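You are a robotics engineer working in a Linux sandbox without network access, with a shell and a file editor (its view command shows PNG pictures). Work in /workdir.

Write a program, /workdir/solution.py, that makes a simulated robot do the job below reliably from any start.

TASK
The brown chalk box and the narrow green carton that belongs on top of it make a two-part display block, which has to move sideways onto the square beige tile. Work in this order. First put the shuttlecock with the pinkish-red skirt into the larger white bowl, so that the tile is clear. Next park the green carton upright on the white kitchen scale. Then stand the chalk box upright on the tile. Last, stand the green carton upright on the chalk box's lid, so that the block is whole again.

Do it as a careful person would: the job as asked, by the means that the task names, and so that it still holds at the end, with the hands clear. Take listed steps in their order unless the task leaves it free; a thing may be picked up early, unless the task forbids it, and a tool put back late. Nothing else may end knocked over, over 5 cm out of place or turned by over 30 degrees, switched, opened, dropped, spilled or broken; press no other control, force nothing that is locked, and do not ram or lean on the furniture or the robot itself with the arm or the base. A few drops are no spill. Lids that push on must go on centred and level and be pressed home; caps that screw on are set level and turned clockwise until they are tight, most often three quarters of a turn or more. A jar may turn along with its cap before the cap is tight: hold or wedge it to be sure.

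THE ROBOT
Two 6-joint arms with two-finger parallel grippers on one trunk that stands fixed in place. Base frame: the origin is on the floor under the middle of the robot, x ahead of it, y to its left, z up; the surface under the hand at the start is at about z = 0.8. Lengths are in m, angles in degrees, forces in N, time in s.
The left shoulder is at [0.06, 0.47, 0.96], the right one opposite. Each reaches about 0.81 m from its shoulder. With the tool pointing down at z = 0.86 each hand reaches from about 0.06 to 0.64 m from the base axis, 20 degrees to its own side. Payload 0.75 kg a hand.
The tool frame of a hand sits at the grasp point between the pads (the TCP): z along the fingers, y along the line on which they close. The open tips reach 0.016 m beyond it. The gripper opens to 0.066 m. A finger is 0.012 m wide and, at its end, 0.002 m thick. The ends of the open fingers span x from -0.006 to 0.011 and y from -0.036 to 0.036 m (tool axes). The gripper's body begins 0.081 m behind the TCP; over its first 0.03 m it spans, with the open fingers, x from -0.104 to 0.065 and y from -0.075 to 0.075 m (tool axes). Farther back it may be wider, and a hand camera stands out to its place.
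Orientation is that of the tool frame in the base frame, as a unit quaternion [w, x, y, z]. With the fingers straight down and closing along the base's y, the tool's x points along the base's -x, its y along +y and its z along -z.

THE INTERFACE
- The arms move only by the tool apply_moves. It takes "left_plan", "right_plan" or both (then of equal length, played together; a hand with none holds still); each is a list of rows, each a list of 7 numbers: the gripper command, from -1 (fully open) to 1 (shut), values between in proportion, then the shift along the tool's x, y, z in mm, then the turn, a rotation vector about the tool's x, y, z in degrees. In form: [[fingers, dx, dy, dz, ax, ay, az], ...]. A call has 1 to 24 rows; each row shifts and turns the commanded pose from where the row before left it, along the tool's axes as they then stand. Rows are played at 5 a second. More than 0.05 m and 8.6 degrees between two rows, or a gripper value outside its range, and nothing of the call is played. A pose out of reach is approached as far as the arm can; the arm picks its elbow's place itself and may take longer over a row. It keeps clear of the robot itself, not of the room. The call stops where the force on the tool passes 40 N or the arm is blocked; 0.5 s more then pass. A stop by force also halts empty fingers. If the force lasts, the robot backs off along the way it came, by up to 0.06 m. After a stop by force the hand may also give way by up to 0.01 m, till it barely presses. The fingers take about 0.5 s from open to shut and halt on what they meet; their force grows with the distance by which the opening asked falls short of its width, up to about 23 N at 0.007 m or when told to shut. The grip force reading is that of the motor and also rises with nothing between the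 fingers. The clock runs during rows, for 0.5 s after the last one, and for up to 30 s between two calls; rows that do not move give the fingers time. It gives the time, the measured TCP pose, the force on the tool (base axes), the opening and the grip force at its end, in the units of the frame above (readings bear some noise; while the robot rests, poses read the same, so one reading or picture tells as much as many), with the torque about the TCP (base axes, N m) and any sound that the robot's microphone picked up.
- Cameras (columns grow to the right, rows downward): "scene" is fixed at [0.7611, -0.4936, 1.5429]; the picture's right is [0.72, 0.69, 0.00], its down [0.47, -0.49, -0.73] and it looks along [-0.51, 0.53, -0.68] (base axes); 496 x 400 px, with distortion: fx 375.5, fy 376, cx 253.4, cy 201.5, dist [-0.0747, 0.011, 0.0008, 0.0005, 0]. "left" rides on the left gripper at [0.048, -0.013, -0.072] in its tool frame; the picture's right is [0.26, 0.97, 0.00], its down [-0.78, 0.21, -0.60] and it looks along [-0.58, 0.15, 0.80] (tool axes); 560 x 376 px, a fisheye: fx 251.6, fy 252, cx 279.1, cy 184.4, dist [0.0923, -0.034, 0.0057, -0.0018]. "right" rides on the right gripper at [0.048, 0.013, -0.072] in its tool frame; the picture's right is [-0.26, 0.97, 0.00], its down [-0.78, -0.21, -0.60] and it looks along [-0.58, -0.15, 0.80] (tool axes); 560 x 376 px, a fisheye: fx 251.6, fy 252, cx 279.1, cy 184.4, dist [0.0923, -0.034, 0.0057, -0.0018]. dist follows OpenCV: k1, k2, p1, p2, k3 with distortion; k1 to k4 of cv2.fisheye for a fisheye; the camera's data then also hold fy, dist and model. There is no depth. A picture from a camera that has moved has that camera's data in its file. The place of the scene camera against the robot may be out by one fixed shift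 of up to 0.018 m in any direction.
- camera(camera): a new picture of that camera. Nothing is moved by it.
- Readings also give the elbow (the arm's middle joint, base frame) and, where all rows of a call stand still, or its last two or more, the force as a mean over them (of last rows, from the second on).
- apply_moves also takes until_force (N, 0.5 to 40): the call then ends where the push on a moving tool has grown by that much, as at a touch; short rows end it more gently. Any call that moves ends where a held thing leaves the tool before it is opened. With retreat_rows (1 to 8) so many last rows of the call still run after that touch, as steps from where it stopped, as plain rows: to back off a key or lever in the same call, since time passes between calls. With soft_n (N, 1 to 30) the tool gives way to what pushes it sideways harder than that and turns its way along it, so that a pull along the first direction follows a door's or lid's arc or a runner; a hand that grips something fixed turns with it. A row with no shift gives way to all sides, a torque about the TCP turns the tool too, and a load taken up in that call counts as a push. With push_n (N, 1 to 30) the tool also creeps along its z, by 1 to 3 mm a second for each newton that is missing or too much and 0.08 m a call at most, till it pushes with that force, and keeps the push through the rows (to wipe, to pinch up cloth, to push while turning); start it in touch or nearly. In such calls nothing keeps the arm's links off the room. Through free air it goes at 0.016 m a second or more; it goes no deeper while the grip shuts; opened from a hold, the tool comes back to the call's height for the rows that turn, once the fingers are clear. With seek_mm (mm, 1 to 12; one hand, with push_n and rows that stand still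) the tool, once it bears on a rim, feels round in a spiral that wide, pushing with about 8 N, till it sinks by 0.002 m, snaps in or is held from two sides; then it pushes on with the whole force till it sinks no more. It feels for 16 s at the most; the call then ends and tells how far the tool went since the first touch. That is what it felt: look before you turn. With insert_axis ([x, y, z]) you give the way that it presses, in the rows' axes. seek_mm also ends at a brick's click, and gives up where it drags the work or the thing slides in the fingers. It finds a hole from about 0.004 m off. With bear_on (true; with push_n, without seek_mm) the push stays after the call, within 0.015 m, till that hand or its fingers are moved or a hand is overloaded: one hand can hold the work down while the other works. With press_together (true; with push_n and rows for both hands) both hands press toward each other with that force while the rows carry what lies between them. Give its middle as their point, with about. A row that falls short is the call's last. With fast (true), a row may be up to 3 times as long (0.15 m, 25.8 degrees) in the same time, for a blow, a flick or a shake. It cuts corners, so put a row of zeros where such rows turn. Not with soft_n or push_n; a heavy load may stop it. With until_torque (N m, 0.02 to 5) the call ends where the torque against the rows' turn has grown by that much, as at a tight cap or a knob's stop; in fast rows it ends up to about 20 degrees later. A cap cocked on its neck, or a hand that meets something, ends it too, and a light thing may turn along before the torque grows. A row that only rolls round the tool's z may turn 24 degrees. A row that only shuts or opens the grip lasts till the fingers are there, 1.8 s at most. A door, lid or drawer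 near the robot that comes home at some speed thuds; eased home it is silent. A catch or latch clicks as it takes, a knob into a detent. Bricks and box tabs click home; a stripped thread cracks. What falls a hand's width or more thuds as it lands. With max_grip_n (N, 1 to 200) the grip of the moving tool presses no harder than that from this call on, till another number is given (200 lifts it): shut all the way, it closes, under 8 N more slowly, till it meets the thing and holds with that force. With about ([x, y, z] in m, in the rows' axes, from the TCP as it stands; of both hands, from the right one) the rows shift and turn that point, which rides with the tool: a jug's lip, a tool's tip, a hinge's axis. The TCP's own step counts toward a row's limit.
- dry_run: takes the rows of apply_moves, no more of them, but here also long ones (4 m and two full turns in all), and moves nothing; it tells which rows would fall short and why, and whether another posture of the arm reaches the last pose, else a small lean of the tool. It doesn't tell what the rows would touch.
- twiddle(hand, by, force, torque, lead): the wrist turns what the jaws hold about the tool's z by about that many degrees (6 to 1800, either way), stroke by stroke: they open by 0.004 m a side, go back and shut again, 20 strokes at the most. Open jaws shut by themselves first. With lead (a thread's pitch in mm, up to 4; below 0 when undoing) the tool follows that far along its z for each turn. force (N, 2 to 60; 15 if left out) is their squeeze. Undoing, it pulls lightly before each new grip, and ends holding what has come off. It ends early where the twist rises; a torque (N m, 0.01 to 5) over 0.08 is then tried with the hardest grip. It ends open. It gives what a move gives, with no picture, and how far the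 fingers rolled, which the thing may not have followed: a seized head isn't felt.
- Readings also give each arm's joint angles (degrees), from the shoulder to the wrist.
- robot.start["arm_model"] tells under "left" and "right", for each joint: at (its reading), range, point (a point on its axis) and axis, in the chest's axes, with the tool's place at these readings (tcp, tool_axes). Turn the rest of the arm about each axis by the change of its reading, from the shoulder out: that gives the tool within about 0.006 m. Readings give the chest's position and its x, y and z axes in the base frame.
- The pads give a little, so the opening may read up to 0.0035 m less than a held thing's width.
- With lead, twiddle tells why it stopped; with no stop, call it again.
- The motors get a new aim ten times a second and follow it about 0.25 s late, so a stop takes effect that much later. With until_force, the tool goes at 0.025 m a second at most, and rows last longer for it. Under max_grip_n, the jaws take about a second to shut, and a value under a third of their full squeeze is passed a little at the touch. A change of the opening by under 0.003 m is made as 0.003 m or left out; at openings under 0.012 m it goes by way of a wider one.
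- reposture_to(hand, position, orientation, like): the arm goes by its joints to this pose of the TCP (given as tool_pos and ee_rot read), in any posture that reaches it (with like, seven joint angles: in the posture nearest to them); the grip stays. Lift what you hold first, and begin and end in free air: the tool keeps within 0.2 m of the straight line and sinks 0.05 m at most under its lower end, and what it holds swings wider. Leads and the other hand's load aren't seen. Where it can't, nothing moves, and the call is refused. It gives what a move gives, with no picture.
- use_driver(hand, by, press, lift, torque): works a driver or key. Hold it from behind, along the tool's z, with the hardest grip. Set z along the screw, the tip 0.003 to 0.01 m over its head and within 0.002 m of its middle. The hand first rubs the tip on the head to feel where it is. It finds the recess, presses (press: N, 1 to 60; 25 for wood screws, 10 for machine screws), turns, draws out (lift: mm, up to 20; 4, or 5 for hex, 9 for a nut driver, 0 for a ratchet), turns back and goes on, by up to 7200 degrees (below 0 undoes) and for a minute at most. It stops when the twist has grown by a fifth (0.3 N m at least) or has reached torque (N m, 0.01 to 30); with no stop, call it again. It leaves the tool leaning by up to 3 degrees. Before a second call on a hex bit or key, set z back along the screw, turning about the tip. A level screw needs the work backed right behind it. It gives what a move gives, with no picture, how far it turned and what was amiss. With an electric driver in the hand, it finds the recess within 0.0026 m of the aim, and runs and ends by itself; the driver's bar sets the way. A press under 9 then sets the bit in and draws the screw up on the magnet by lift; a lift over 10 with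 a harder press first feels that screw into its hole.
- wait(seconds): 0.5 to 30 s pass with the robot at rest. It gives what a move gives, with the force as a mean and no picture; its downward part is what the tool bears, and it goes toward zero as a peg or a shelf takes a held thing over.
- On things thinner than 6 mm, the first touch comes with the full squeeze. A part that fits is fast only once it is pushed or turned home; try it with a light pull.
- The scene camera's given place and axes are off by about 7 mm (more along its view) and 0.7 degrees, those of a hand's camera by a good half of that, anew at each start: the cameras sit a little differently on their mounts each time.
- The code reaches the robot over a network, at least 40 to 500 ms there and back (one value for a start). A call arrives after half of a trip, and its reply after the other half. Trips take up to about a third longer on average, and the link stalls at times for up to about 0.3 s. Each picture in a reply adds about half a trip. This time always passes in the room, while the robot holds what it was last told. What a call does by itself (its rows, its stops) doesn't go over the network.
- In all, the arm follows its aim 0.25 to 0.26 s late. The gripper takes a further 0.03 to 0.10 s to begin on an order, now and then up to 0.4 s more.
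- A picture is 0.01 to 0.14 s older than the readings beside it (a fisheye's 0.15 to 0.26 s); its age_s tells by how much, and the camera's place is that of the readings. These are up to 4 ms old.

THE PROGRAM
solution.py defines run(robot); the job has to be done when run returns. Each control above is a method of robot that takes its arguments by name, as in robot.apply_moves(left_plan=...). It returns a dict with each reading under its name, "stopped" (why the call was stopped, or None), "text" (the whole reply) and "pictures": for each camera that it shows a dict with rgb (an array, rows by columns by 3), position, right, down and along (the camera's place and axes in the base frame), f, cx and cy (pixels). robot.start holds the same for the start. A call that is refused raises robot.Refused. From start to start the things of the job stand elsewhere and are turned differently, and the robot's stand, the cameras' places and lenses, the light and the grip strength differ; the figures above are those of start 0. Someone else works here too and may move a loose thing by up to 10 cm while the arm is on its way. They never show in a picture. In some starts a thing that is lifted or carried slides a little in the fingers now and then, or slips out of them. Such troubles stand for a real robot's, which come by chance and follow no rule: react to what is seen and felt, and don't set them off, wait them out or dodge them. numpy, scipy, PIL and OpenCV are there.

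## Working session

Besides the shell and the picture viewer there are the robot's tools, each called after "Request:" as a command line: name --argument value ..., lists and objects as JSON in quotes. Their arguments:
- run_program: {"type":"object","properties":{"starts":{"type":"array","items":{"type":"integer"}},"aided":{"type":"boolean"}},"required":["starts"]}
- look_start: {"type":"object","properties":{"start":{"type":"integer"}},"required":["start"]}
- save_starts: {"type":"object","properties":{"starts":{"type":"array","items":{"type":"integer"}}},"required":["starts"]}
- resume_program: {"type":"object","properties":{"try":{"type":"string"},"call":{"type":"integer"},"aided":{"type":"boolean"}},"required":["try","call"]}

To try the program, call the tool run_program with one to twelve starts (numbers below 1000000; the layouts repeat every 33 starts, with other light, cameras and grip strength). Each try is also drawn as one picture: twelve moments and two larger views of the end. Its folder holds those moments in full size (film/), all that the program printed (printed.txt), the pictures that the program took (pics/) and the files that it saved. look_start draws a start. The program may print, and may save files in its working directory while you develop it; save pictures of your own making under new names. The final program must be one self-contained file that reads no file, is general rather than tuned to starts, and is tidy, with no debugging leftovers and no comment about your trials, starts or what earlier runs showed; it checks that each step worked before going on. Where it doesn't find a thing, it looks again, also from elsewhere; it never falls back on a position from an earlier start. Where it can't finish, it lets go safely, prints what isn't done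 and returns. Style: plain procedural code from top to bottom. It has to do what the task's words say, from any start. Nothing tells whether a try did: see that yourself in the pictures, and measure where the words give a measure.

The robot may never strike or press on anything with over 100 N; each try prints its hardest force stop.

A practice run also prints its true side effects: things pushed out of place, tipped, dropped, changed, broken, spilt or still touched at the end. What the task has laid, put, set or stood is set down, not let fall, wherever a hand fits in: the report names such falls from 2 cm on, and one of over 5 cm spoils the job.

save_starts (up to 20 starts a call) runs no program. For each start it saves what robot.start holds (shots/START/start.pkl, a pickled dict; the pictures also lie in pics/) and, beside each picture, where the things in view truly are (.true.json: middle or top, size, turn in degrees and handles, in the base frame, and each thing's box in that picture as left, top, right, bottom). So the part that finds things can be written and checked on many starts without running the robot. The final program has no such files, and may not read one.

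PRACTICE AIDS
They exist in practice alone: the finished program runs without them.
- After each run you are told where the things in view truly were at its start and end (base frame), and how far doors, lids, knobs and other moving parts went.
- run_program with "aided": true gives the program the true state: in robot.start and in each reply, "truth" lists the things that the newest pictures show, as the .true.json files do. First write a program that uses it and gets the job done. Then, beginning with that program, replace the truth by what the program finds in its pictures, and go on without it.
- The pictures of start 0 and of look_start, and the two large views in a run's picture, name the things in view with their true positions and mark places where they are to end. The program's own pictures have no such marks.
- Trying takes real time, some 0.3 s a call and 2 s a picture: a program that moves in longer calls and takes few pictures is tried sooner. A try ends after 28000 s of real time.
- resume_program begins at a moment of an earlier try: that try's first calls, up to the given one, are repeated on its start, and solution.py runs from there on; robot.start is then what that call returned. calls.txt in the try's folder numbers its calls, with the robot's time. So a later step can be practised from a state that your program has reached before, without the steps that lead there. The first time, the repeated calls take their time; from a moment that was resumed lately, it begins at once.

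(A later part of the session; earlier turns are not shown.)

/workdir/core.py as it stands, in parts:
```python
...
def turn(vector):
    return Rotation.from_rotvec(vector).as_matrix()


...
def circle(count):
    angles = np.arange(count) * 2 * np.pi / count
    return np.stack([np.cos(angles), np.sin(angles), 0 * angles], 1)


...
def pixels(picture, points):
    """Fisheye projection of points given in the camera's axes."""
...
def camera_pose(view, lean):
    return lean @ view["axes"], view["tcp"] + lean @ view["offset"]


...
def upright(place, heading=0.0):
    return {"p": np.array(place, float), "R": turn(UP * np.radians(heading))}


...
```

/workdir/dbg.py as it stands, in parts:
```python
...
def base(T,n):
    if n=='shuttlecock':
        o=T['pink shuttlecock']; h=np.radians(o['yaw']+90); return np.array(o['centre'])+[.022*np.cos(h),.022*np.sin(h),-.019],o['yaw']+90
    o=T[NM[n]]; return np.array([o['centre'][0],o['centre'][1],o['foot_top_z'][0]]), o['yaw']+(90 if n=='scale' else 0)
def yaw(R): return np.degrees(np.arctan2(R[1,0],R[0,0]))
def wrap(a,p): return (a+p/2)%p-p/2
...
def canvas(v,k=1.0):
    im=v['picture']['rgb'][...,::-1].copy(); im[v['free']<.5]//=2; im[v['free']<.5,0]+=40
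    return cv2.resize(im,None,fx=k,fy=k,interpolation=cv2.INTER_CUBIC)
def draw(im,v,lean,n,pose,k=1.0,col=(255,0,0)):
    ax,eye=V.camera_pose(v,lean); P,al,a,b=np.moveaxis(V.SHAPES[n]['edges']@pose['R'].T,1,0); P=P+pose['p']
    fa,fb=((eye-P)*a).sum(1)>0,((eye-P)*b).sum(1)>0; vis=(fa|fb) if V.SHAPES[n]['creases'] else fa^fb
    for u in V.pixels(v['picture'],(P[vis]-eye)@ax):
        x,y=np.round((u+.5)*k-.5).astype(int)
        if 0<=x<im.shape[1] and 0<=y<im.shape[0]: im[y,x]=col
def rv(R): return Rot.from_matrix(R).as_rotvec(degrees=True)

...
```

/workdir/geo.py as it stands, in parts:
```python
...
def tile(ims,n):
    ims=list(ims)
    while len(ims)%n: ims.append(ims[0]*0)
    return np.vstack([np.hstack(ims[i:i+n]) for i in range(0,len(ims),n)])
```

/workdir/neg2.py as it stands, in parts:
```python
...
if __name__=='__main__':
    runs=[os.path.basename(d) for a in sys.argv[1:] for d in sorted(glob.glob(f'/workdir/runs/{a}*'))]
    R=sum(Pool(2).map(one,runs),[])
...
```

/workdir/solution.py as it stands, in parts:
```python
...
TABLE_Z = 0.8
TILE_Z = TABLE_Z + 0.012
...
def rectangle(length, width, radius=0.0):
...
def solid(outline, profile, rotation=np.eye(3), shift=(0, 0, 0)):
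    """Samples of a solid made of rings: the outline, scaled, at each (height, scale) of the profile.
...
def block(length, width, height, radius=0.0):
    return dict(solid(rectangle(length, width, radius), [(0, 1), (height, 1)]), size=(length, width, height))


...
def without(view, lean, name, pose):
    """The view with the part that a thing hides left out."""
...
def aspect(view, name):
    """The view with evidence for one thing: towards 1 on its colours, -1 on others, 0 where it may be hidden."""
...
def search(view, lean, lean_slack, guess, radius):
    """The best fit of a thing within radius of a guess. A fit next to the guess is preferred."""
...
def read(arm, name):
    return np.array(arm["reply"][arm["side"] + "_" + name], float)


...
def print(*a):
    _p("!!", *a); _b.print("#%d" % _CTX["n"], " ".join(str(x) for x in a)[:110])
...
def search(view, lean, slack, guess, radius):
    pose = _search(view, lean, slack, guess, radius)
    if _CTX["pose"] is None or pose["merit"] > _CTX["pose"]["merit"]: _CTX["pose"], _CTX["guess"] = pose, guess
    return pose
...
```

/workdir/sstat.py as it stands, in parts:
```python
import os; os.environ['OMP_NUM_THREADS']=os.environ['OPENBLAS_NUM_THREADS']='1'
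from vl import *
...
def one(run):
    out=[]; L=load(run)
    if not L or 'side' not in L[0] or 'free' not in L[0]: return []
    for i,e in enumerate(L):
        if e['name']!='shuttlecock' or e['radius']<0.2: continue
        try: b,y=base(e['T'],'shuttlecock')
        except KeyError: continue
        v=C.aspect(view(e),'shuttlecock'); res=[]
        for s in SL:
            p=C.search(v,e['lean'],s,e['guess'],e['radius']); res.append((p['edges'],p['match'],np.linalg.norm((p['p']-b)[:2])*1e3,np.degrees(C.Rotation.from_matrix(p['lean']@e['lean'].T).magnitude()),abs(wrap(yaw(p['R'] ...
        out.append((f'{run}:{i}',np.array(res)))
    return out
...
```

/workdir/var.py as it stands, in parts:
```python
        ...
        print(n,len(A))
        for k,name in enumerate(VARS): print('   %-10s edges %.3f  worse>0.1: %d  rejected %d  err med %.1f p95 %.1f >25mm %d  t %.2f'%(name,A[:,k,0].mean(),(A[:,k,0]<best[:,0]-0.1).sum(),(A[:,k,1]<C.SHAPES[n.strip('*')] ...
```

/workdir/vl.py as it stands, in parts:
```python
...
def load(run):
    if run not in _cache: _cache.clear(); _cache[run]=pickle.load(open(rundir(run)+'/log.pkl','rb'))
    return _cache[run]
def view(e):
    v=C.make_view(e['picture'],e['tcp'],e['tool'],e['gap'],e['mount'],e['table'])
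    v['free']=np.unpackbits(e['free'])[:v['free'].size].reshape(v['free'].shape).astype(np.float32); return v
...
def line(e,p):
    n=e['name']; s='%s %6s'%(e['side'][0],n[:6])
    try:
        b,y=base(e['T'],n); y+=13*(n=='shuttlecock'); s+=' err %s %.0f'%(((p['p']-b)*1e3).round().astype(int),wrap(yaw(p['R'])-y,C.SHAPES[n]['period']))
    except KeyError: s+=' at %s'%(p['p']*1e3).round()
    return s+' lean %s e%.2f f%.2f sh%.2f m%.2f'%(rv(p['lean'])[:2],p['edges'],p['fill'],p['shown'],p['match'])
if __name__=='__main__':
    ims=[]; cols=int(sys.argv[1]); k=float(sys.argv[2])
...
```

Request:
run_program --starts '[274]' --aided true

```text
start 274: the program ran to its end; ended at 258 s after 176 calls; force stops 0; side effects: none; picture: runs/038_start274/film.png
truly, at the start (base frame, m): pink shuttlecock middle [0.311, -0.062, 0.831], turned -84.0 degrees; mixing bowl middle [0.409, -0.202, 0.834], turned -87.0 degrees; gel carton middle [0.445, 0.126, 0.986], turned -85.0 degrees; kitchen scale pan top [0.368, 0.35, 0.818], turned -90.0 degrees; chalk box middle [0.445, 0.126, 0.858], turned -85.0 degrees; swatch tile middle [0.35, -0.03, 0.806], turned -90.0 degrees; chalk box lid middle [0.445, 0.126, 0.918], turned to -0.0 degrees (shut 0.0, open 170.0); gel carton lid middle [0.444, 0.126, 1.055], turned to -0.0 degrees (shut 0.0, open 170.0); kitchen scale tare button middle [0.264, 0.295, 0.819], slid to -0.0 (shut 0.0, open 0.002); kitchen scale middle [0.35, 0.35, 0.809], turned -90.0 degrees
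truly, at the end (base frame, m): pink shuttlecock middle [0.417, -0.2, 0.838], turned -85.0 degrees; mixing bowl middle [0.409, -0.202, 0.834], turned -87.0 degrees; gel carton middle [0.351, -0.035, 0.998], turned -64.0 degrees; kitchen scale pan top [0.368, 0.35, 0.818], turned -90.0 degrees; chalk box middle [0.348, -0.036, 0.87], turned -64.0 degrees; swatch tile middle [0.35, -0.03, 0.806], turned -90.0 degrees; chalk box lid middle [0.348, -0.036, 0.93], turned to -0.0 degrees (shut 0.0, open 170.0); gel carton lid middle [0.351, -0.035, 1.067], turned to -0.0 degrees (shut 0.0, open 170.0); kitchen scale tare button middle [0.264, 0.295, 0.819], slid to -0.0 (shut 0.0, open 0.002); lid middle [0.305, -0.57, 0.848], turned -90.0 degrees; kitchen scale middle [0.35, 0.35, 0.809], turned -90.0 degrees; aloe gel jar middle [0.305, -0.57, 0.825], turned -90.0 degrees; blue shuttlecock middle [0.655, -0.368, 0.821], turned 25.0 degrees
truly, parts that move: chalk box lid turns from 0 (shut) to 170 (open) degrees: -0 at the start, -0 to -0 on the way, -0 at the end; gel carton lid turns from 0 (shut) to 170 (open) degrees: -0 at the start, -0 to -0 on the way, -0 at the end; kitchen scale tare button slides from 0 (shut) to 2 (open) mm: -0 at the start, -0 to -0 on the way, -0 at the end
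#176 Done.
```

View /workdir/m274.png

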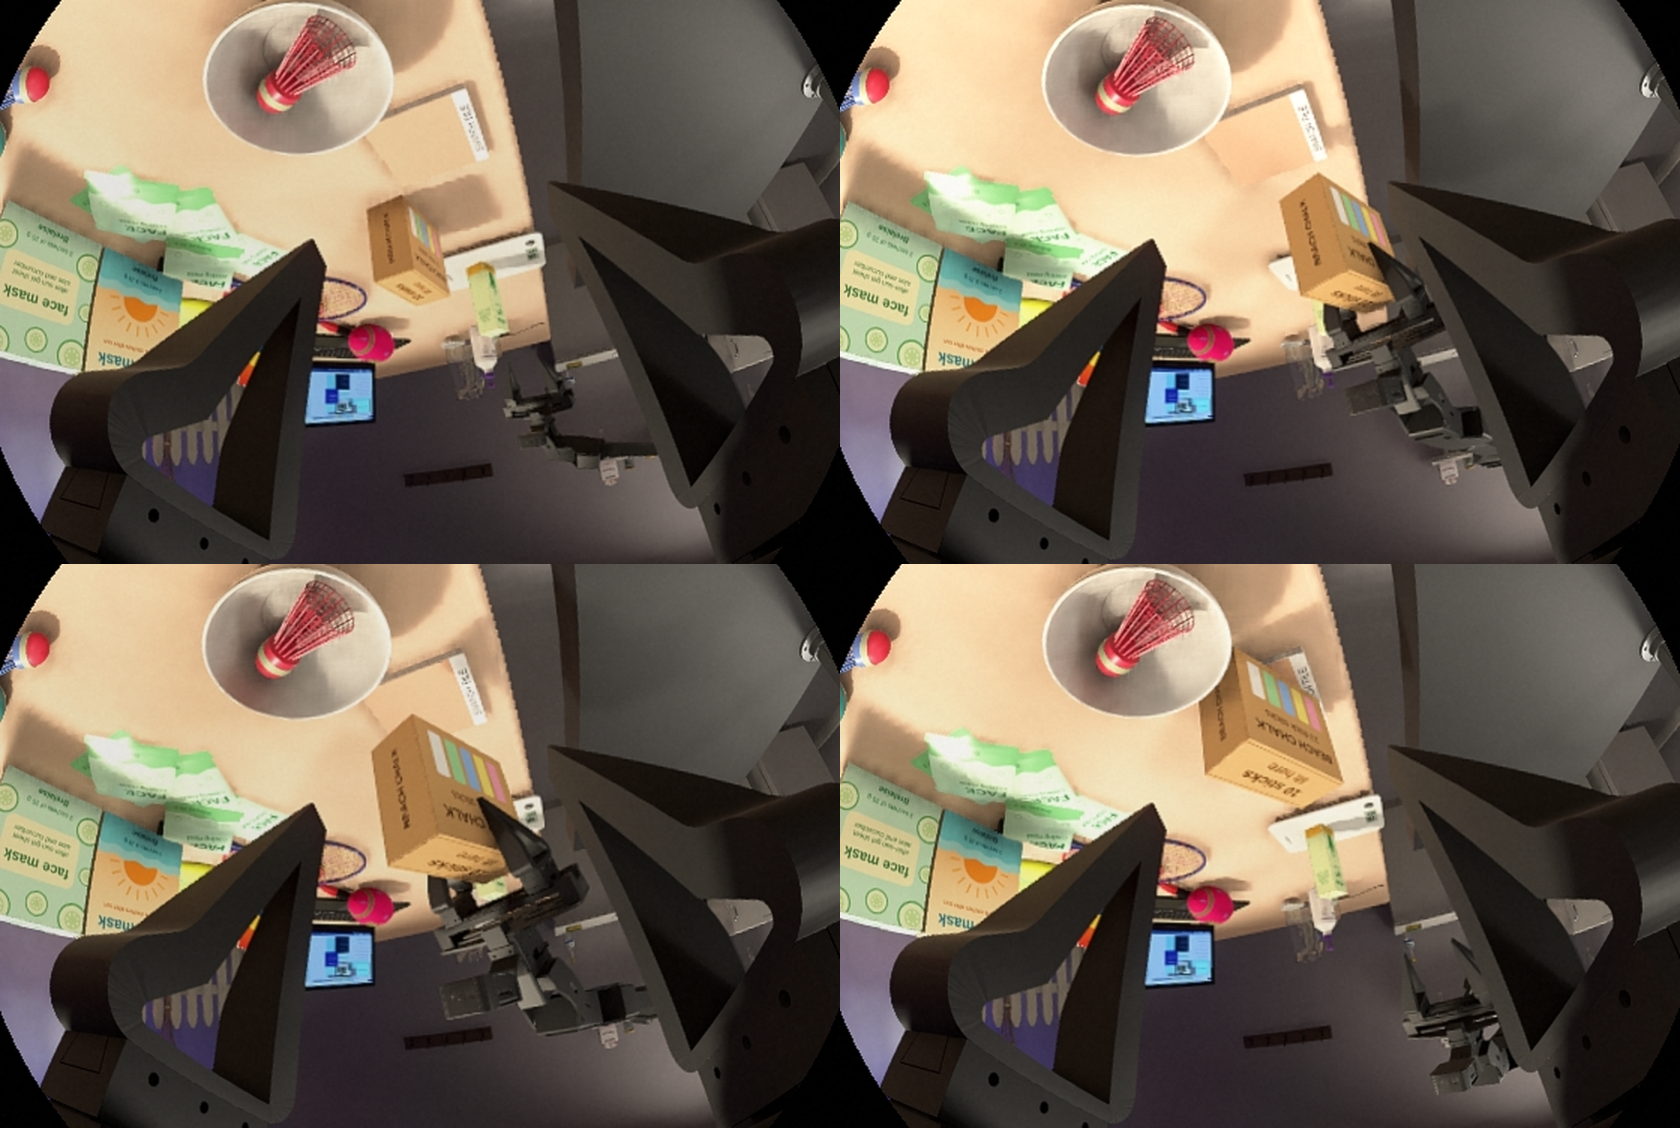

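```bash
cd /workdir && grep -nE "FIND.* r |!!" runs/038_start274/log.txt | cut -c1-150; sed -n '/FIND.*box.*r0.06/,+1p' runs/038_start274/log.txt | head -3; grep -A32 "r r0.06.*box" runs/038_start274/log.txt | cut -c1-150; cat runs/037_start274/pics/098_right.json; cat dbg.py
```

```text
3:FIND 0 r r0.24 lean [-0.2 -0.1] bowl [407 -200 801] 80/0 e1.00 f0.88 sh1.00 m1.22 err [-2 2 1] 0 
4:FIND 1 r r0.24 lean [-0.2 -0.1] shuttlecock [327 -57 809] 21/0 e0.88 f0.95 sh1.00 m1.09 err [-4 -2 -3] 2 
6:FIND 2 r r0.12 lean [0.3 0.6] shuttlecock [331 -53 811] 22/0 e0.84 f0.97 sh1.00 m1.16 err [-1 1 -1] 3 
8:FIND 3 r r0.12 lean [-0.6  2. ] shuttlecock [331 -56 811] 22/0 e0.73 f0.99 sh0.89 m1.04 err [-1 -1 -1] 3 
18:FIND 4 r r0.12 lean [ 3.6 -1.2] bowl [412 -187 799] 26/0 e0.99 f0.87 sh0.74 m1.31 err [3 15 -1] -0 
20:FIND 5 r r0.12 lean [ 1.2 -1.8] bowl [414 -202 798] 16/0 e0.97 f0.90 sh0.12 m1.22 err [5 0 -2] 0 
26:FIND 6 r r0.12 lean [-0.5  0.7] bowl [407 -204 799] 10/0 e1.00 f0.53 sh1.00 m1.31 err [-2 -2 -1] 0 
80:FIND 16 r r0.12 lean [-5.4  1.1] tile [306 -67 799] 92/0 e0.64 f0.86 sh1.00 m0.96 err [-44 -37 -1] 2 REJECTED
82:FIND 17 r r0.24 lean [ 0.4 -1.3] tile [354 -25 795] 4/0 e0.72 f0.79 sh1.00 m0.94 err [4 5 -5] 4 
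84:FIND 18 r r0.12 lean [-0.4  0.5] tile [344 -29 797] 93/0 e0.85 f0.84 sh0.97 m1.17 err [-6 1 -3] 3 
109:FIND 24 r r0.06 lean [-0.3  0.5] box [291 77 883] 111/2 e0.80 f0.84 sh1.00 m1.11 err [-4 5 -5] -6 
110:FIND 25 r r0.12 lean [-0.3  0.6] tile [344 -29 798] 92/0 e0.92 f0.89 sh0.97 m1.24 err [-6 1 -2] 2 
112:FIND 26 r r0.03 lean [-0.3  0.6] box [340 -28 863] 119/2 e0.76 f0.60 sh1.00 m1.08 err [-5 2 0] 1 
113:FIND 27 r r0.12 lean [-0.3  0.6] tile [344 -29 798] 2/0 e0.94 f0.96 sh0.56 m1.26 err [-6 1 -2] 2 
136:FIND 28 r r0.12 lean [-0.5  1.3] box [339 -37 811] 118/0 e0.87 f0.77 sh1.00 m1.19 err [-9 -2 -1] 2 
138:FIND 29 r r0.12 lean [-0.4  1.5] box [339 -36 810] 118/0 e0.87 f0.74 sh1.00 m1.19 err [-9 -1 -2] 2 
160:FIND 33 r r0.06 lean [-0.5  1.5] carton [282 67 996] 92/3 e0.87 f0.95 sh1.00 m1.18 err [-1 -4 1] -24 
161:FIND 34 r r0.12 lean [-0.4  1.4] box [339 -36 811] 118/0 e0.89 f0.73 sh1.00 m1.21 err [-9 -1 -1] 2 
163:FIND 35 r r0.03 lean [-0.4  1.5] carton [335 -37 971] 108/3 e0.76 f0.80 sh1.00 m1.08 err [-6 -2 2] -8 
164:FIND 36 r r0.12 lean [-0.4  1.3] box [339 -36 810] 118/0 e0.86 f0.74 sh0.99 m1.18 err [-9 -1 -2] 2 
183:FIND 37 r r0.12 lean [-0.5  1.1] carton [343 -36 930] 117/0 e0.97 f0.87 sh1.00 m1.29 err [-8 -1 0] 1 
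184:!! Done.
FIND 24 r r0.06 lean [-0.3  0.5] box [291 77 883] 111/2 e0.80 f0.84 sh1.00 m1.11 err [-4 5 -5] -6 
FIND 25 r r0.12 lean [-0.3  0.6] tile [344 -29 798] 92/0 e0.92 f0.89 sh0.97 m1.24 err [-6 1 -2] 2 
 mv l #107 [51 -103 -34] -> [339 -30 946] F [-13 21 -9] g57.8 J [74 5 52 -2] N15  {box [345 -30 923] -62/1}
FIND 26 r r0.03 lean [-0.3  0.6] box [340 -28 863] 119/2 e0.76 f0.60 sh1.00 m1.08 err [-5 2 0] 1 
FIND 27 r r0.12 lean [-0.3  0.6] tile [344 -29 798] 2/0 e0.94 f0.96 sh0.56 m1.26 err [-6 1 -2] 2 
 mv l #109 [3 -1 -4] -> [340 -32 942] F [-13 19 -7] g57.8 J [74 5 52 -2] N15  {box [345 -32 920] -62/1}
 mv l #110 [0 0 -4] -> [341 -33 943] F [-1 2 0] g57.8 J [74 5 52 -2] N15 
 mv l #111 [0 0 -4] -> [341 -34 941] F [1 -5 2] g57.8 J [74 5 51 -3] N15 
 mv l #112 [0 0 -4] -> [342 -35 937] F [0 -4 2] g57.8 J [74 5 51 -3] N15  {box [347 -34 914] -63/1}
 mv l #113 [0 0 -4] -> [341 -34 933] F [2 -4 2] g57.8 J [75 5 50 -4] N15  {box [347 -34 910] -63/1}
 mv l #114 [0 0 -4] -> [342 -34 930] F [1 -3 2] g57.8 J [75 5 50 -4] N14  {box [347 -34 906] -63/1}
 mv l #115 [0 0 -4] -> [341 -34 925] F [2 -4 2] g57.8 J [75 5 49 -4] N15  {box [347 -34 902] -63/1}
 mv l #116 [0 0 -4] -> [341 -34 921] F [2 -4 1] g57.8 J [76 5 48 -4] N16  {box [347 -34 898] -63/1}
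 mv l #117 [0 0 -4] -> [342 -34 917] F [1 -4 2] g57.8 J [76 5 48 -4] N15  {box [347 -34 893] -63/1}
 mv l #118 [0 0 -4] -> [342 -34 912] F [1 -6 2] g57.8 J [77 6 47 -4] N15  {box [347 -33 889] -63/1}
 mv l #119 [0 0 -4] -> [342 -33 908] F [2 -5 2] g57.8 J [77 6 46 -4] N15  {box [347 -33 885] -63/1}
 mv l #120 [0 0 -4] -> [342 -34 904] F [2 -4 2] g57.8 J [77 6 46 -4] N15  {box [347 -34 881] -63/1}
 mv l #121 [0 0 -4] -> [342 -34 900] F [2 -4 1] g57.8 J [78 6 45 -4] N15  {box [347 -33 877] -63/1}
 mv l #122 [0 0 -4] -> [342 -34 896] F [2 -4 1] g57.8 J [78 6 44 -4] N15  {box [347 -34 873] -63/1}
 mv l #123 [0 0 -4] -> [342 -34 895] F [2 -5 2] g58.1 J [78 6 44 -4] N14 
 mv l #124 [0 0 -4] -> [343 -35 894] F [4 -6 7] g57.8 J [78 6 43 -4] N15 
 mv l #125 [0 0 -4] -> [344 -36 893] F [4 -7 11] g57.8 J [79 6 43 -4] N15 
 mv l #126 [0 0 3] -> [344 -36 893] F [2 -5 6] g57.8 J [79 6 42 -4] N15 
 mv l #127 [0 0 0] -> [344 -34 892] F [4 -5 5] g66.0 J [79 6 42 -4] N0 
 mv l #128 [-37 93 0] -> [304 60 880] F [9 -15 -3] g66.0 J [107 9 32 -10] N0 
 mv l #129 [0 0 232] -> [305 60 1110] F [-3 7 -9] g66.0 J [75 5 73 -4] N0 
 mv l #130 [-60 101 0] -> [247 160 1117] F [5 -11 8] g66.0 J [99 6 71 -5] N0 
FIND 28 r r0.12 lean [-0.5  1.3] box [339 -37 811] 118/0 e0.87 f0.77 sh1.00 m1.19 err [-9 -2 -1] 2 
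 mv r #132 [-22 -9 1] -> [331 -255 1064] F [13 3 5] g66.0 J [109 29 71 -70] N0 
FIND 29 r r0.12 lean [-0.4  1.5] box [339 -36 810] 118/0 e0.87 f0.74 sh1.00 m1.19 err [-9 -1 -2] 2 
 mv l #134 [97 280 -86] -> [340 440 1035] F [-10 -5 -6] g66.0 J [120 36 80 -91] N0 
FIND 30 l r0.12 lean [2.3 2.3] carton [383 347 823] 112/0 e0.85 f0.73 sh1.00 m1.16 err [9 4 5] 2 
 mv l #136 [29 -57 -24] -> [371 388 1015] F [1 2 7] g66.0 J [123 40 65 -90] N0 
{"position": [0.2906, -0.3521, 1.1198], "right": [-0.9411, 0.3127, 0.1288], "down": [0.2372, 0.3391, 0.9104], "along": [0.241, 0.8873, -0.3933], "f": 251.6, "cx": 279.1, "cy": 184.4, "fy": 252.0, "dist": [0.0923, -0.034, 0.0057, -0.0018], "model": "fisheye", "age_s": 0.236}from geo import *
import vision as V, time
np.set_printoptions(precision=1,suppress=True,linewidth=220)
NM={'box':'chalk box','carton':'gel carton','tile':'swatch tile','scale':'kitchen scale','bowl':'mixing bowl'}
def base(T,n):
    if n=='shuttlecock':
        o=T['pink shuttlecock']; h=np.radians(o['yaw']+90); return np.array(o['centre'])+[.022*np.cos(h),.022*np.sin(h),-.019],o['yaw']+90
    o=T[NM[n]]; return np.array([o['centre'][0],o['centre'][1],o['foot_top_z'][0]]), o['yaw']+(90 if n=='scale' else 0)
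def yaw(R): return np.degrees(np.arctan2(R[1,0],R[0,0]))
def wrap(a,p): return (a+p/2)%p-p/2
def mount_of(p,read,cam):
    ax=Rof(read[cam+'_ee_rot']).T@camR(p)
    pl=V.find_mount(p,ax,np.array(V.CAMERA_ON_HAND[cam])); return (ax,pl),1
def view_of(p,read,cam,mount,table):
    return V.make_view(p,np.array(read[cam+'_tool_pos']),Rof(read[cam+'_ee_rot']),read[cam+'_finger_gap'],mount,table)
def canvas(v,k=1.0):
    im=v['picture']['rgb'][...,::-1].copy(); im[v['free']<.5]//=2; im[v['free']<.5,0]+=40
    return cv2.resize(im,None,fx=k,fy=k,interpolation=cv2.INTER_CUBIC)
def draw(im,v,lean,n,pose,k=1.0,col=(255,0,0)):
    ax,eye=V.camera_pose(v,lean); P,al,a,b=np.moveaxis(V.SHAPES[n]['edges']@pose['R'].T,1,0); P=P+pose['p']
    fa,fb=((eye-P)*a).sum(1)>0,((eye-P)*b).sum(1)>0; vis=(fa|fb) if V.SHAPES[n]['creases'] else fa^fb
    for u in V.pixels(v['picture'],(P[vis]-eye)@ax):
        x,y=np.round((u+.5)*k-.5).astype(int)
        if 0<=x<im.shape[1] and 0<=y<im.shape[0]: im[y,x]=col
def rv(R): return Rot.from_matrix(R).as_rotvec(degrees=True)

def rep(tag,n,pose,lean,b,y,t=0):
    print(tag,'%6s err'%n[:6],(pose['p']-b)*1e3,'yaw %.1f'%wrap(yaw(pose['R'])-y,V.SHAPES[n]['period']),'lean',rv(lean)[:2],'e %.2f f %.2f sh %.2f sc %.2f t %.1f'%(pose['edges'],pose['fill'],pose['shown'],pose['score'],t))
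```

```bash
cd /workdir && cat > rect.py <<'EOF'
from vl import *
ims=[]
for spec in ['038_start274:25','036_start61:26','031_start53:26','035_start259:%s'%'X','036_start248:16','025_start56:23','025_start54:22','036_start94:26']:
    run,i=spec.split(':'); L=load(run)
    e=L[int(i)] if i!='X' else [e for e in L if e['name']=='tile'][0]
    if e['name']!='tile': continue
    v=view(e); p=e['pose']; ax,eye=C.camera_pose(v,p['lean'])
    R=C.turn(C.UP*np.radians(wrap(yaw(p['R']),90)))
    g=np.linspace(-0.08,0.08,401); X,Y=np.meshgrid(g,g)
    P=np.dstack([X,Y,0*X+0.012])@R.T+p['p']
    at=C.pixels(v['picture'],(P-eye)@ax).astype(np.float32)
    im=cv2.remap(v['picture']['rgb'][...,::-1].copy(),at,None,cv2.INTER_CUBIC)
    for k in range(50,351,25):
        cv2.line(im,(k,0),(k,10),(255,0,0),1); cv2.line(im,(0,k),(10,k),(255,0,0),1)
    for c in [(50,50),(350,50),(50,350),(350,350)]: cv2.circle(im,c,2,(0,0,255),-1)
    ims.append(im)
cv2.imwrite('v/a.png',tile(ims,4))
EOF
python3 rect.py
```

```text
(no output)
```

View /workdir/v/a.png

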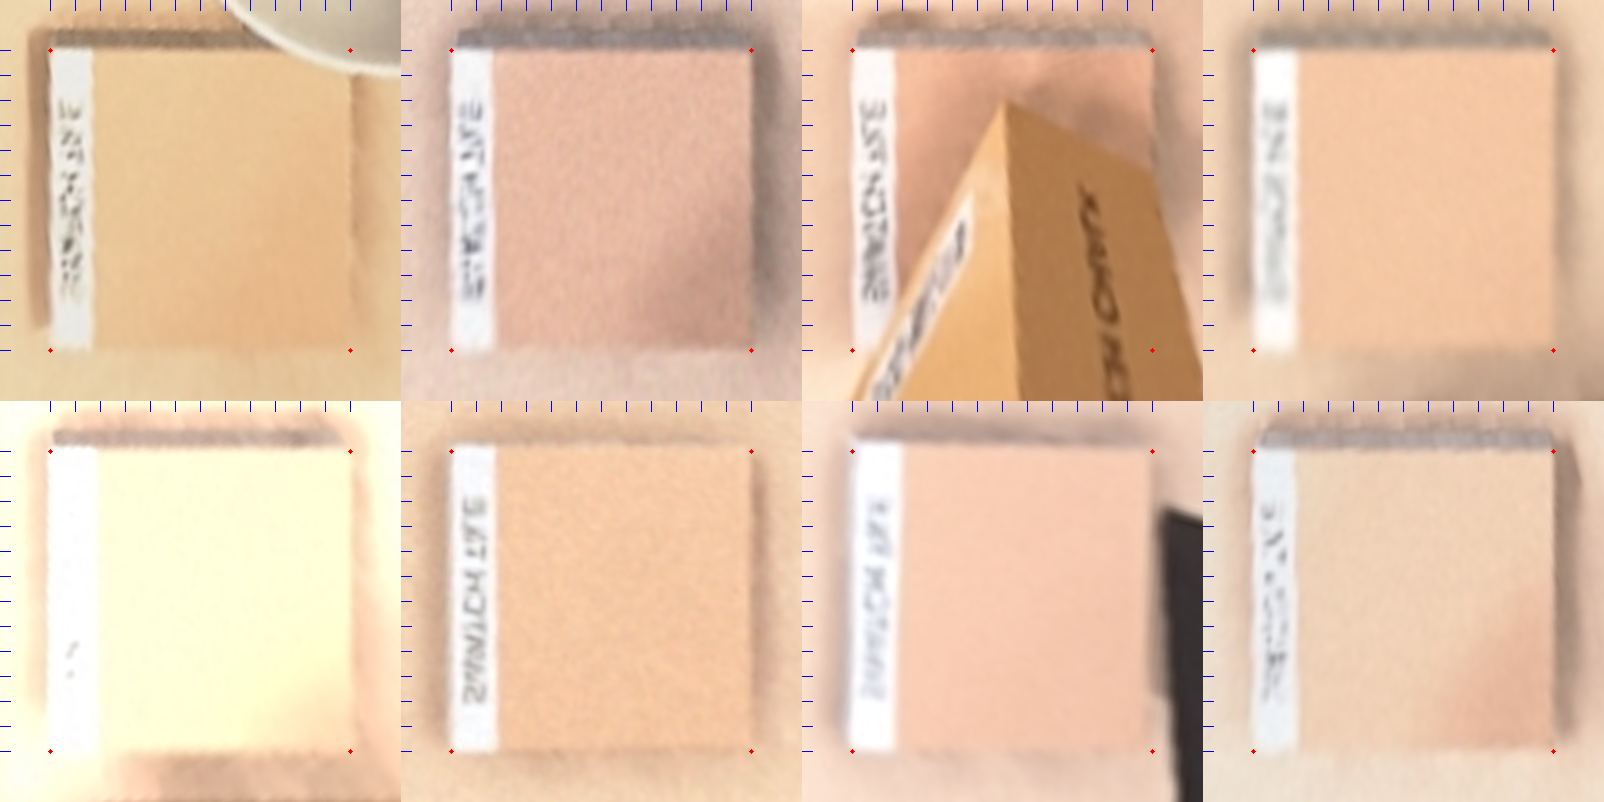

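```bash
cd /workdir && BOX=170,0,400,200 python3 vl.py 3 2.4 038_start274:16,18 017_start82:25,32 035_start248:25 036_start104:23,26 031_start61:18 024_start94:21
```

```text
038_start274 16 r   tile err [-44 -37  -1] 2 lean [-5.4  1.1] e0.64 f0.86 sh1.00 m0.96
038_start274 18 r   tile err [-6  1 -3] 3 lean [-0.4  0.5] e0.85 f0.84 sh0.97 m1.17
017_start82 25 r   tile err [-34 -38   0] 0 lean [-4.6  6.1] e0.67 f0.79 sh1.00 m0.99
017_start82 32 r   tile err [ -7 -34  -6] -0 lean [-4.5  6.1] e0.71 f0.87 sh1.00 m0.93
035_start248 25 r   tile err [-23 -23   0] -1 lean [-1.7 -2.1] e0.75 f0.13 sh1.00 m0.90
036_start104 23 r   tile err [  6 -11   1] 0 lean [4.4 2. ] e0.79 f0.38 sh1.00 m0.94
036_start104 26 r   tile err [-20  -8  -8] 1 lean [4.  3.9] e0.83 f0.28 sh1.00 m1.04
031_start61 18 r   tile err [41 34 -7] -4 lean [-4.2 -2.9] e0.82 f0.91 sh1.00 m1.04
024_start94 21 r   tile err [40 34 -5] -4 lean [-4.6 -2.3] e0.73 f0.81 sh1.00 m0.95
```

View /workdir/v/a.png

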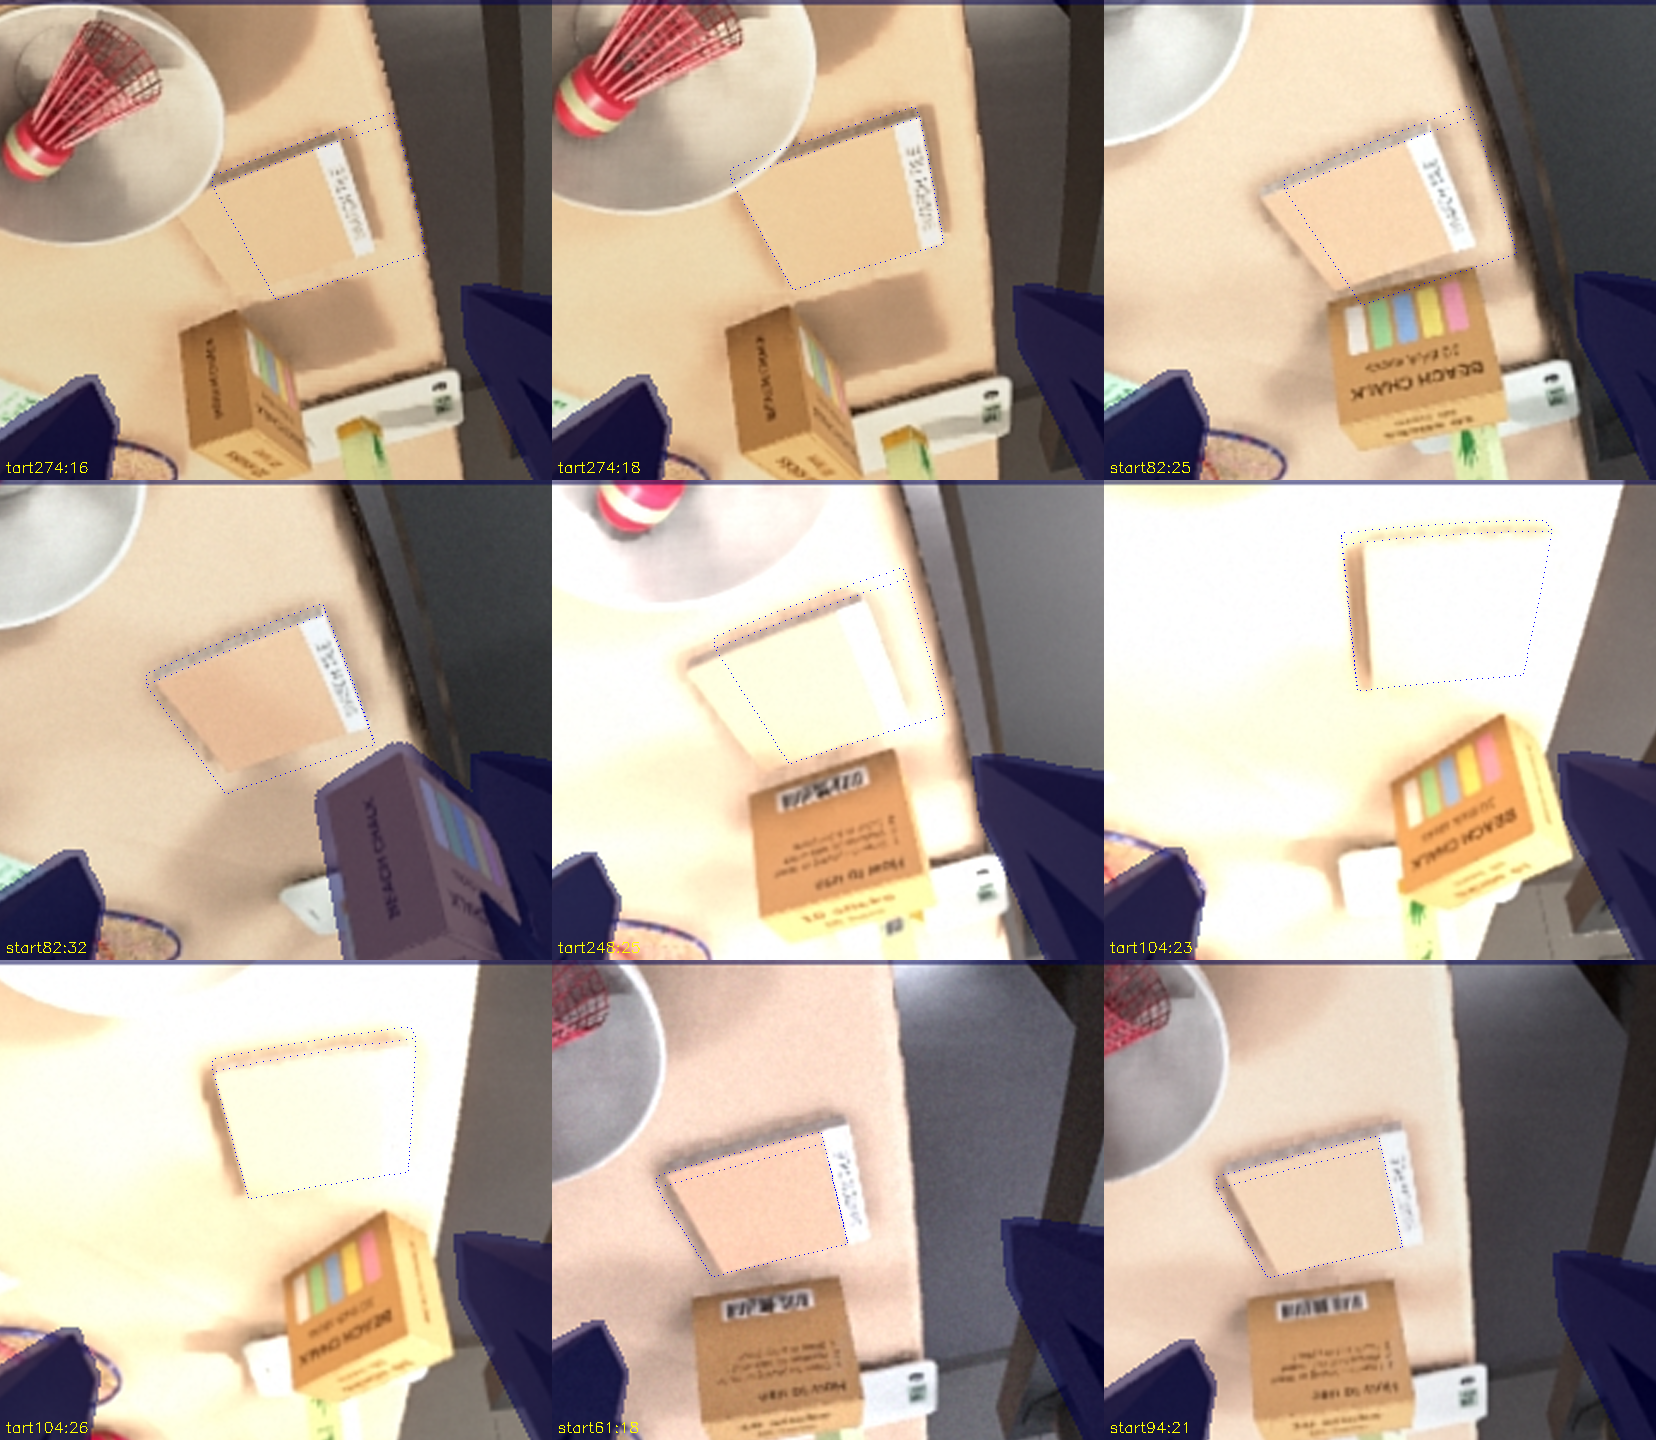

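```bash
cd /workdir && cp final_037.py solution.py && cat > tvar.py <<'EOF'
"""tile looks: positive (as logged, with disturbed guesses) and negative (tile out of range) searches under variants"""
import os; os.environ['OMP_NUM_THREADS']=os.environ['OPENBLAS_NUM_THREADS']='1'
from vl import *
from multiprocessing import Pool
import types
cv2.setNumThreads(1)
SRC=open('vision_037.py').read()
def variant(*subs):
    s=SRC
    for a,b in subs: assert s.count(a)==1,a; s=s.replace(a,b)
    m=types.ModuleType('v'); exec(s,m.__dict__); return m
exec(open('tvariants.py').read())
def cases(run):
    L=load(run); bowl=None; rng=np.random.default_rng(sum(map(ord,run)))
    if not L or 'side' not in L[0] or 'free' not in L[0]: return
    for i,e in enumerate(L):
        if e['name']=='bowl' and e['ok']: bowl=e['pose']
        if e['name']!='tile': continue
        try: b,y=base(e['T'],'tile')
        except KeyError: continue
        v0=view(e)
        if bowl: v0=C.without(v0,e['lean'],'bowl',bowl)
        first='edges' not in e['guess']
        for kind in os.environ.get('K','log,neg').split(','):
            g,r,lean=e['guess'],e['radius'],e['lean']
            g=dict(g,R=C.turn(C.UP*np.radians(wrap(yaw(g['R']),90)+(90*rng.integers(4) if first else 0))))
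            if kind=='neg':
                if not first: continue
                a=rng.uniform(-2.2,2.2); g=dict(g,p=b+0.25*np.array([np.cos(a),np.sin(a),0])); r=0.12
            if kind=='dis':
                if r>0.2 or e['slack']<1: continue
                g=dict(g,p=b+[*rng.normal(0,0.03,2),0]); lean=C.turn(np.radians([*rng.normal(0,1.5,2),0]))@lean
            if kind=='log' and not first and rng.random()>float(os.environ.get('P',1)): continue
            yield kind+('1' if first else '2')+('s' if r>0.2 else ''),i,e,v0,lean,g,r,b
def one(run):
    out=[]
    for kind,i,e,v0,lean,g,r,b in cases(run):
        res=[]
        for m in VARS.values():
            t=time.time(); p=m.search(m.aspect(v0,'tile'),lean,e['slack'],g,r); res.append((p['edges'],p['fill'],p['shown'],p['match'],np.linalg.norm((p['p']-b)[:2]),np.linalg.norm((p['p']-g['p'])[:2]),time.time()-t,*p['p'],*rv(p['lean']),yaw(p['R'])))
        out.append((kind,f'{run}:{i}',np.array(res)))
    return out
def report(names,R,nr=10,nw=10):
    for k,name in enumerate(names):
        A=np.array([r[2][k] for r in R]); N=np.array([r[0]+' '+r[1] for r in R]); good=A[:,4]<0.027; neg=np.array([r[0].startswith('neg') for r in R])
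        print('==',name,'positives',(~neg).sum(),'right',good.sum(),'err med %.1f p95 %.1f'%(1e3*np.median(A[good,4]),1e3*np.percentile(A[good,4],95)),'t %.1f'%A[:,6].mean())
        for i in np.flatnonzero(good)[np.argsort(A[good,3])][:nr]: print('  right',N[i],A[i,:6].round(2).tolist())
        for i in np.flatnonzero(~good)[np.argsort(-A[~good,3])][:nw]: print('  wrong',N[i],A[i,:6].round(3).tolist())
if __name__=='__main__':
    runs=[os.path.basename(d) for a in sys.argv[1:] for d in sorted(glob.glob(f'/workdir/runs/{a}*')) if os.path.exists(d+'/log.pkl')]
    R=sum(Pool(2).map(one,runs,1),[]); pickle.dump((list(VARS),R),open('tvar.pkl','wb')); report(list(VARS),R)
EOF
cat > tvariants.py <<'EOF'
LABEL=[('''def circle(count):''','''def labelled(body, width):
    """A block of the table's own colour: only the label along the edge of its top counts as its faces."""
    length, breadth, height = body["size"]
    label = solid(rectangle(width, breadth), [(0, 1), (1e-4, 1)], shift=((width - length) / 2, 0, height))
    on_top = label["edges"][:, 0, 2] > height
    return dict(body, faces=label["faces"], edges=np.vstack([body["edges"], label["edges"][on_top]]))


def circle(count):'''),
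('''dict(block(0.120, 0.120, TILE_Z - TABLE_Z),
                 colours=["table", "white"], hiders=["red", "brown"], period=90, least=0.97)''','''dict(labelled(block(0.120, 0.120, TILE_Z - TABLE_Z), 0.0175),
                 colours=["white"], hiders=["red"], period=360, least=0.8)'''),
('''spill *= "table" not in shape["colours"]''','''spill *= view["name"] != "tile"'''),
('''("table" not in shape["colours"])''','''(view["name"] != "tile")''')]
VARS={'now':variant(),'label':variant(*LABEL)}
EOF
time K=log,neg,dis timeout 575 python3 tvar.py 038 036 035 031 024 017_start82
```

```text
== now positives 156 right 141 err med 11.0 p95 19.9 t 0.5
  right dis2 036_start104:26 [0.82, 0.28, 1.0, 0.93, 0.02, 0.05]
  right log1s 035_start248:39 [0.9, 0.08, 1.0, 0.93, 0.01, 0.16]
  right log1s 038_start274:17 [0.72, 0.79, 1.0, 0.94, 0.01, 0.15]
  right log1 036_start104:23 [0.79, 0.38, 1.0, 0.94, 0.01, 0.05]
  right log1s 024_start94:39 [0.73, 0.88, 1.0, 0.95, 0.01, 0.14]
  right log1s 035_start248:40 [0.85, 0.24, 0.99, 0.95, 0.01, 0.09]
  right log1s 024_start94:22 [0.73, 0.84, 1.0, 0.95, 0.01, 0.14]
  right log1s 035_start248:26 [0.93, 0.06, 1.0, 0.96, 0.0, 0.16]
  right log1s 024_start94:23 [0.74, 0.8, 1.0, 0.96, 0.01, 0.03]
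  right log1s 035_start248:42 [0.84, 0.31, 0.99, 0.96, 0.01, 0.1]
  wrong log1 031_start61:18 [0.822, 0.907, 1.0, 1.042, 0.053, 0.092]
  wrong neg1 031_start30:16 [0.818, 0.937, 0.536, 1.038, 0.13, 0.122]
  wrong neg1 031_start61:18 [0.729, 0.98, 0.605, 1.035, 0.262, 0.017]
  wrong log1 024_start94:21 [0.781, 0.813, 1.0, 1.001, 0.052, 0.088]
  wrong neg1 038_start274:16 [0.797, 0.88, 0.622, 0.97, 0.129, 0.135]
  wrong log1 038_start274:16 [0.641, 0.857, 1.0, 0.961, 0.057, 0.024]
  wrong neg1 024_start94:39 [0.786, 0.436, 0.758, 0.96, 0.339, 0.093]
  wrong log2 017_start82:32 [0.706, 0.868, 1.0, 0.926, 0.035, 0.027]
  wrong neg1 031_start221:18 [0.704, 0.93, 0.391, 0.924, 0.128, 0.13]
  wrong dis2 038_start274:18 [0.697, 0.961, 1.0, 0.917, 0.149, 0.118]
== label positives 156 right 144 err med 12.1 p95 20.3 t 0.9
  right log1s 036_start104:24 [0.75, 0.33, 1.0, 0.88, 0.01, 0.18]
  right log1s 038_start274:17 [0.76, 0.33, 1.0, 0.9, 0.01, 0.15]
  right dis2 036_start104:26 [0.77, 0.33, 1.0, 0.9, 0.02, 0.05]
  right log1s 035_start248:40 [0.8, 0.28, 1.0, 0.91, 0.01, 0.09]
  right log1s 035_start248:42 [0.78, 0.33, 1.0, 0.91, 0.01, 0.1]
  right log1s 024_start94:22 [0.7, 0.73, 1.0, 0.92, 0.01, 0.14]
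  right log1s 024_start94:38 [0.95, 0.67, 1.0, 0.96, 0.01, 0.27]
  right log1s 035_start248:44 [0.85, 0.33, 1.0, 0.98, 0.01, 0.16]
  right dis2 035_start248:45 [0.85, 0.33, 1.0, 0.98, 0.01, 0.04]
  right log1s 035_start248:27 [0.85, 0.33, 0.97, 0.98, 0.01, 0.09]
  wrong log1s 024_start94:24 [0.804, 0.764, 1.0, 1.02, 0.027, 0.248]
  wrong neg1 035_start248:42 [0.852, 0.331, 1.0, 0.984, 0.133, 0.119]
  wrong log1s 035_start248:39 [0.842, 0.331, 1.0, 0.975, 0.04, 0.164]
  wrong log2 036_start248:24 [0.745, 0.914, 1.0, 0.965, 0.057, 0.06]
  wrong log1s 024_start94:39 [0.699, 0.75, 1.0, 0.919, 0.042, 0.154]
  wrong log1 035_start248:25 [0.689, 0.916, 1.0, 0.909, 0.065, 0.048]
  wrong dis1 035_start248:25 [0.681, 0.916, 1.0, 0.901, 0.066, 0.113]
  wrong neg1 035_start248:40 [0.756, 0.33, 0.848, 0.888, 0.14, 0.114]
  wrong log2 017_start82:32 [0.744, 0.36, 1.0, 0.888, 0.032, 0.027]
  wrong neg1 036_start104:23 [0.718, 0.318, 1.0, 0.841, 0.361, 0.13]
real	2m25.070s
user	4m37.379s
sys	0m0.593s
```

```bash
cd /workdir && cat > tshow.py <<'EOF'
"""tshow.py variant 'kind run:i' ... : draw stored results of tvar"""
from tvar import *
names,R=pickle.load(open('tvar.pkl','rb')); k=names.index(sys.argv[1]); m=VARS[sys.argv[1]]; ims=[]; K=1.7
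import dbg; dbg.V=m
for spec in sys.argv[2:]:
    kind,ri=spec.split(); run,i=ri.split(':'); r=[x for x in R if x[0]==kind and x[1]==ri][0][2][k]
    e=load(run)[int(i)]; v=view(e); im=canvas(v,K); lean=C.turn(np.radians(r[10:13])); pose=C.upright(r[7:10],r[13])
    draw(im,v,lean,'tile',pose,K); ax,eye=C.camera_pose(v,lean); u=(C.pixels(v['picture'],(pose['p']-eye)@ax)*K).astype(int)
    s=cv2.resize(np.uint8(127+127*m.aspect(v,'tile')['seen']),None,fx=K,fy=K); s=np.dstack([s]*3)
    crop=lambda a: cv2.copyMakeBorder(a,200,200,200,200,0)[u[1]+50:u[1]+350,u[0]+60:u[0]+340].copy()
    im=np.hstack([crop(im),crop(s)]); cv2.putText(im,spec[-22:]+' %.2f %d'%(r[3],r[4]*1e3),(5,290),0,0.5,(0,0,255),1); ims.append(im)
cv2.imwrite('v/a.png',tile(ims,3))
EOF
python3 tshow.py label 'log1s 024_start94:24' 'neg1 035_start248:42' 'log1s 035_start248:39' 'log2 036_start248:24' 'log1s 024_start94:39' 'log1 035_start248:25' 'neg1 035_start248:40' 'log2 017_start82:32' 'log1s 038_start274:17' 'log1 038_start274:16' 'log1s 036_start104:24' 'log1 036_start104:23'
```

```text
(no output)
```

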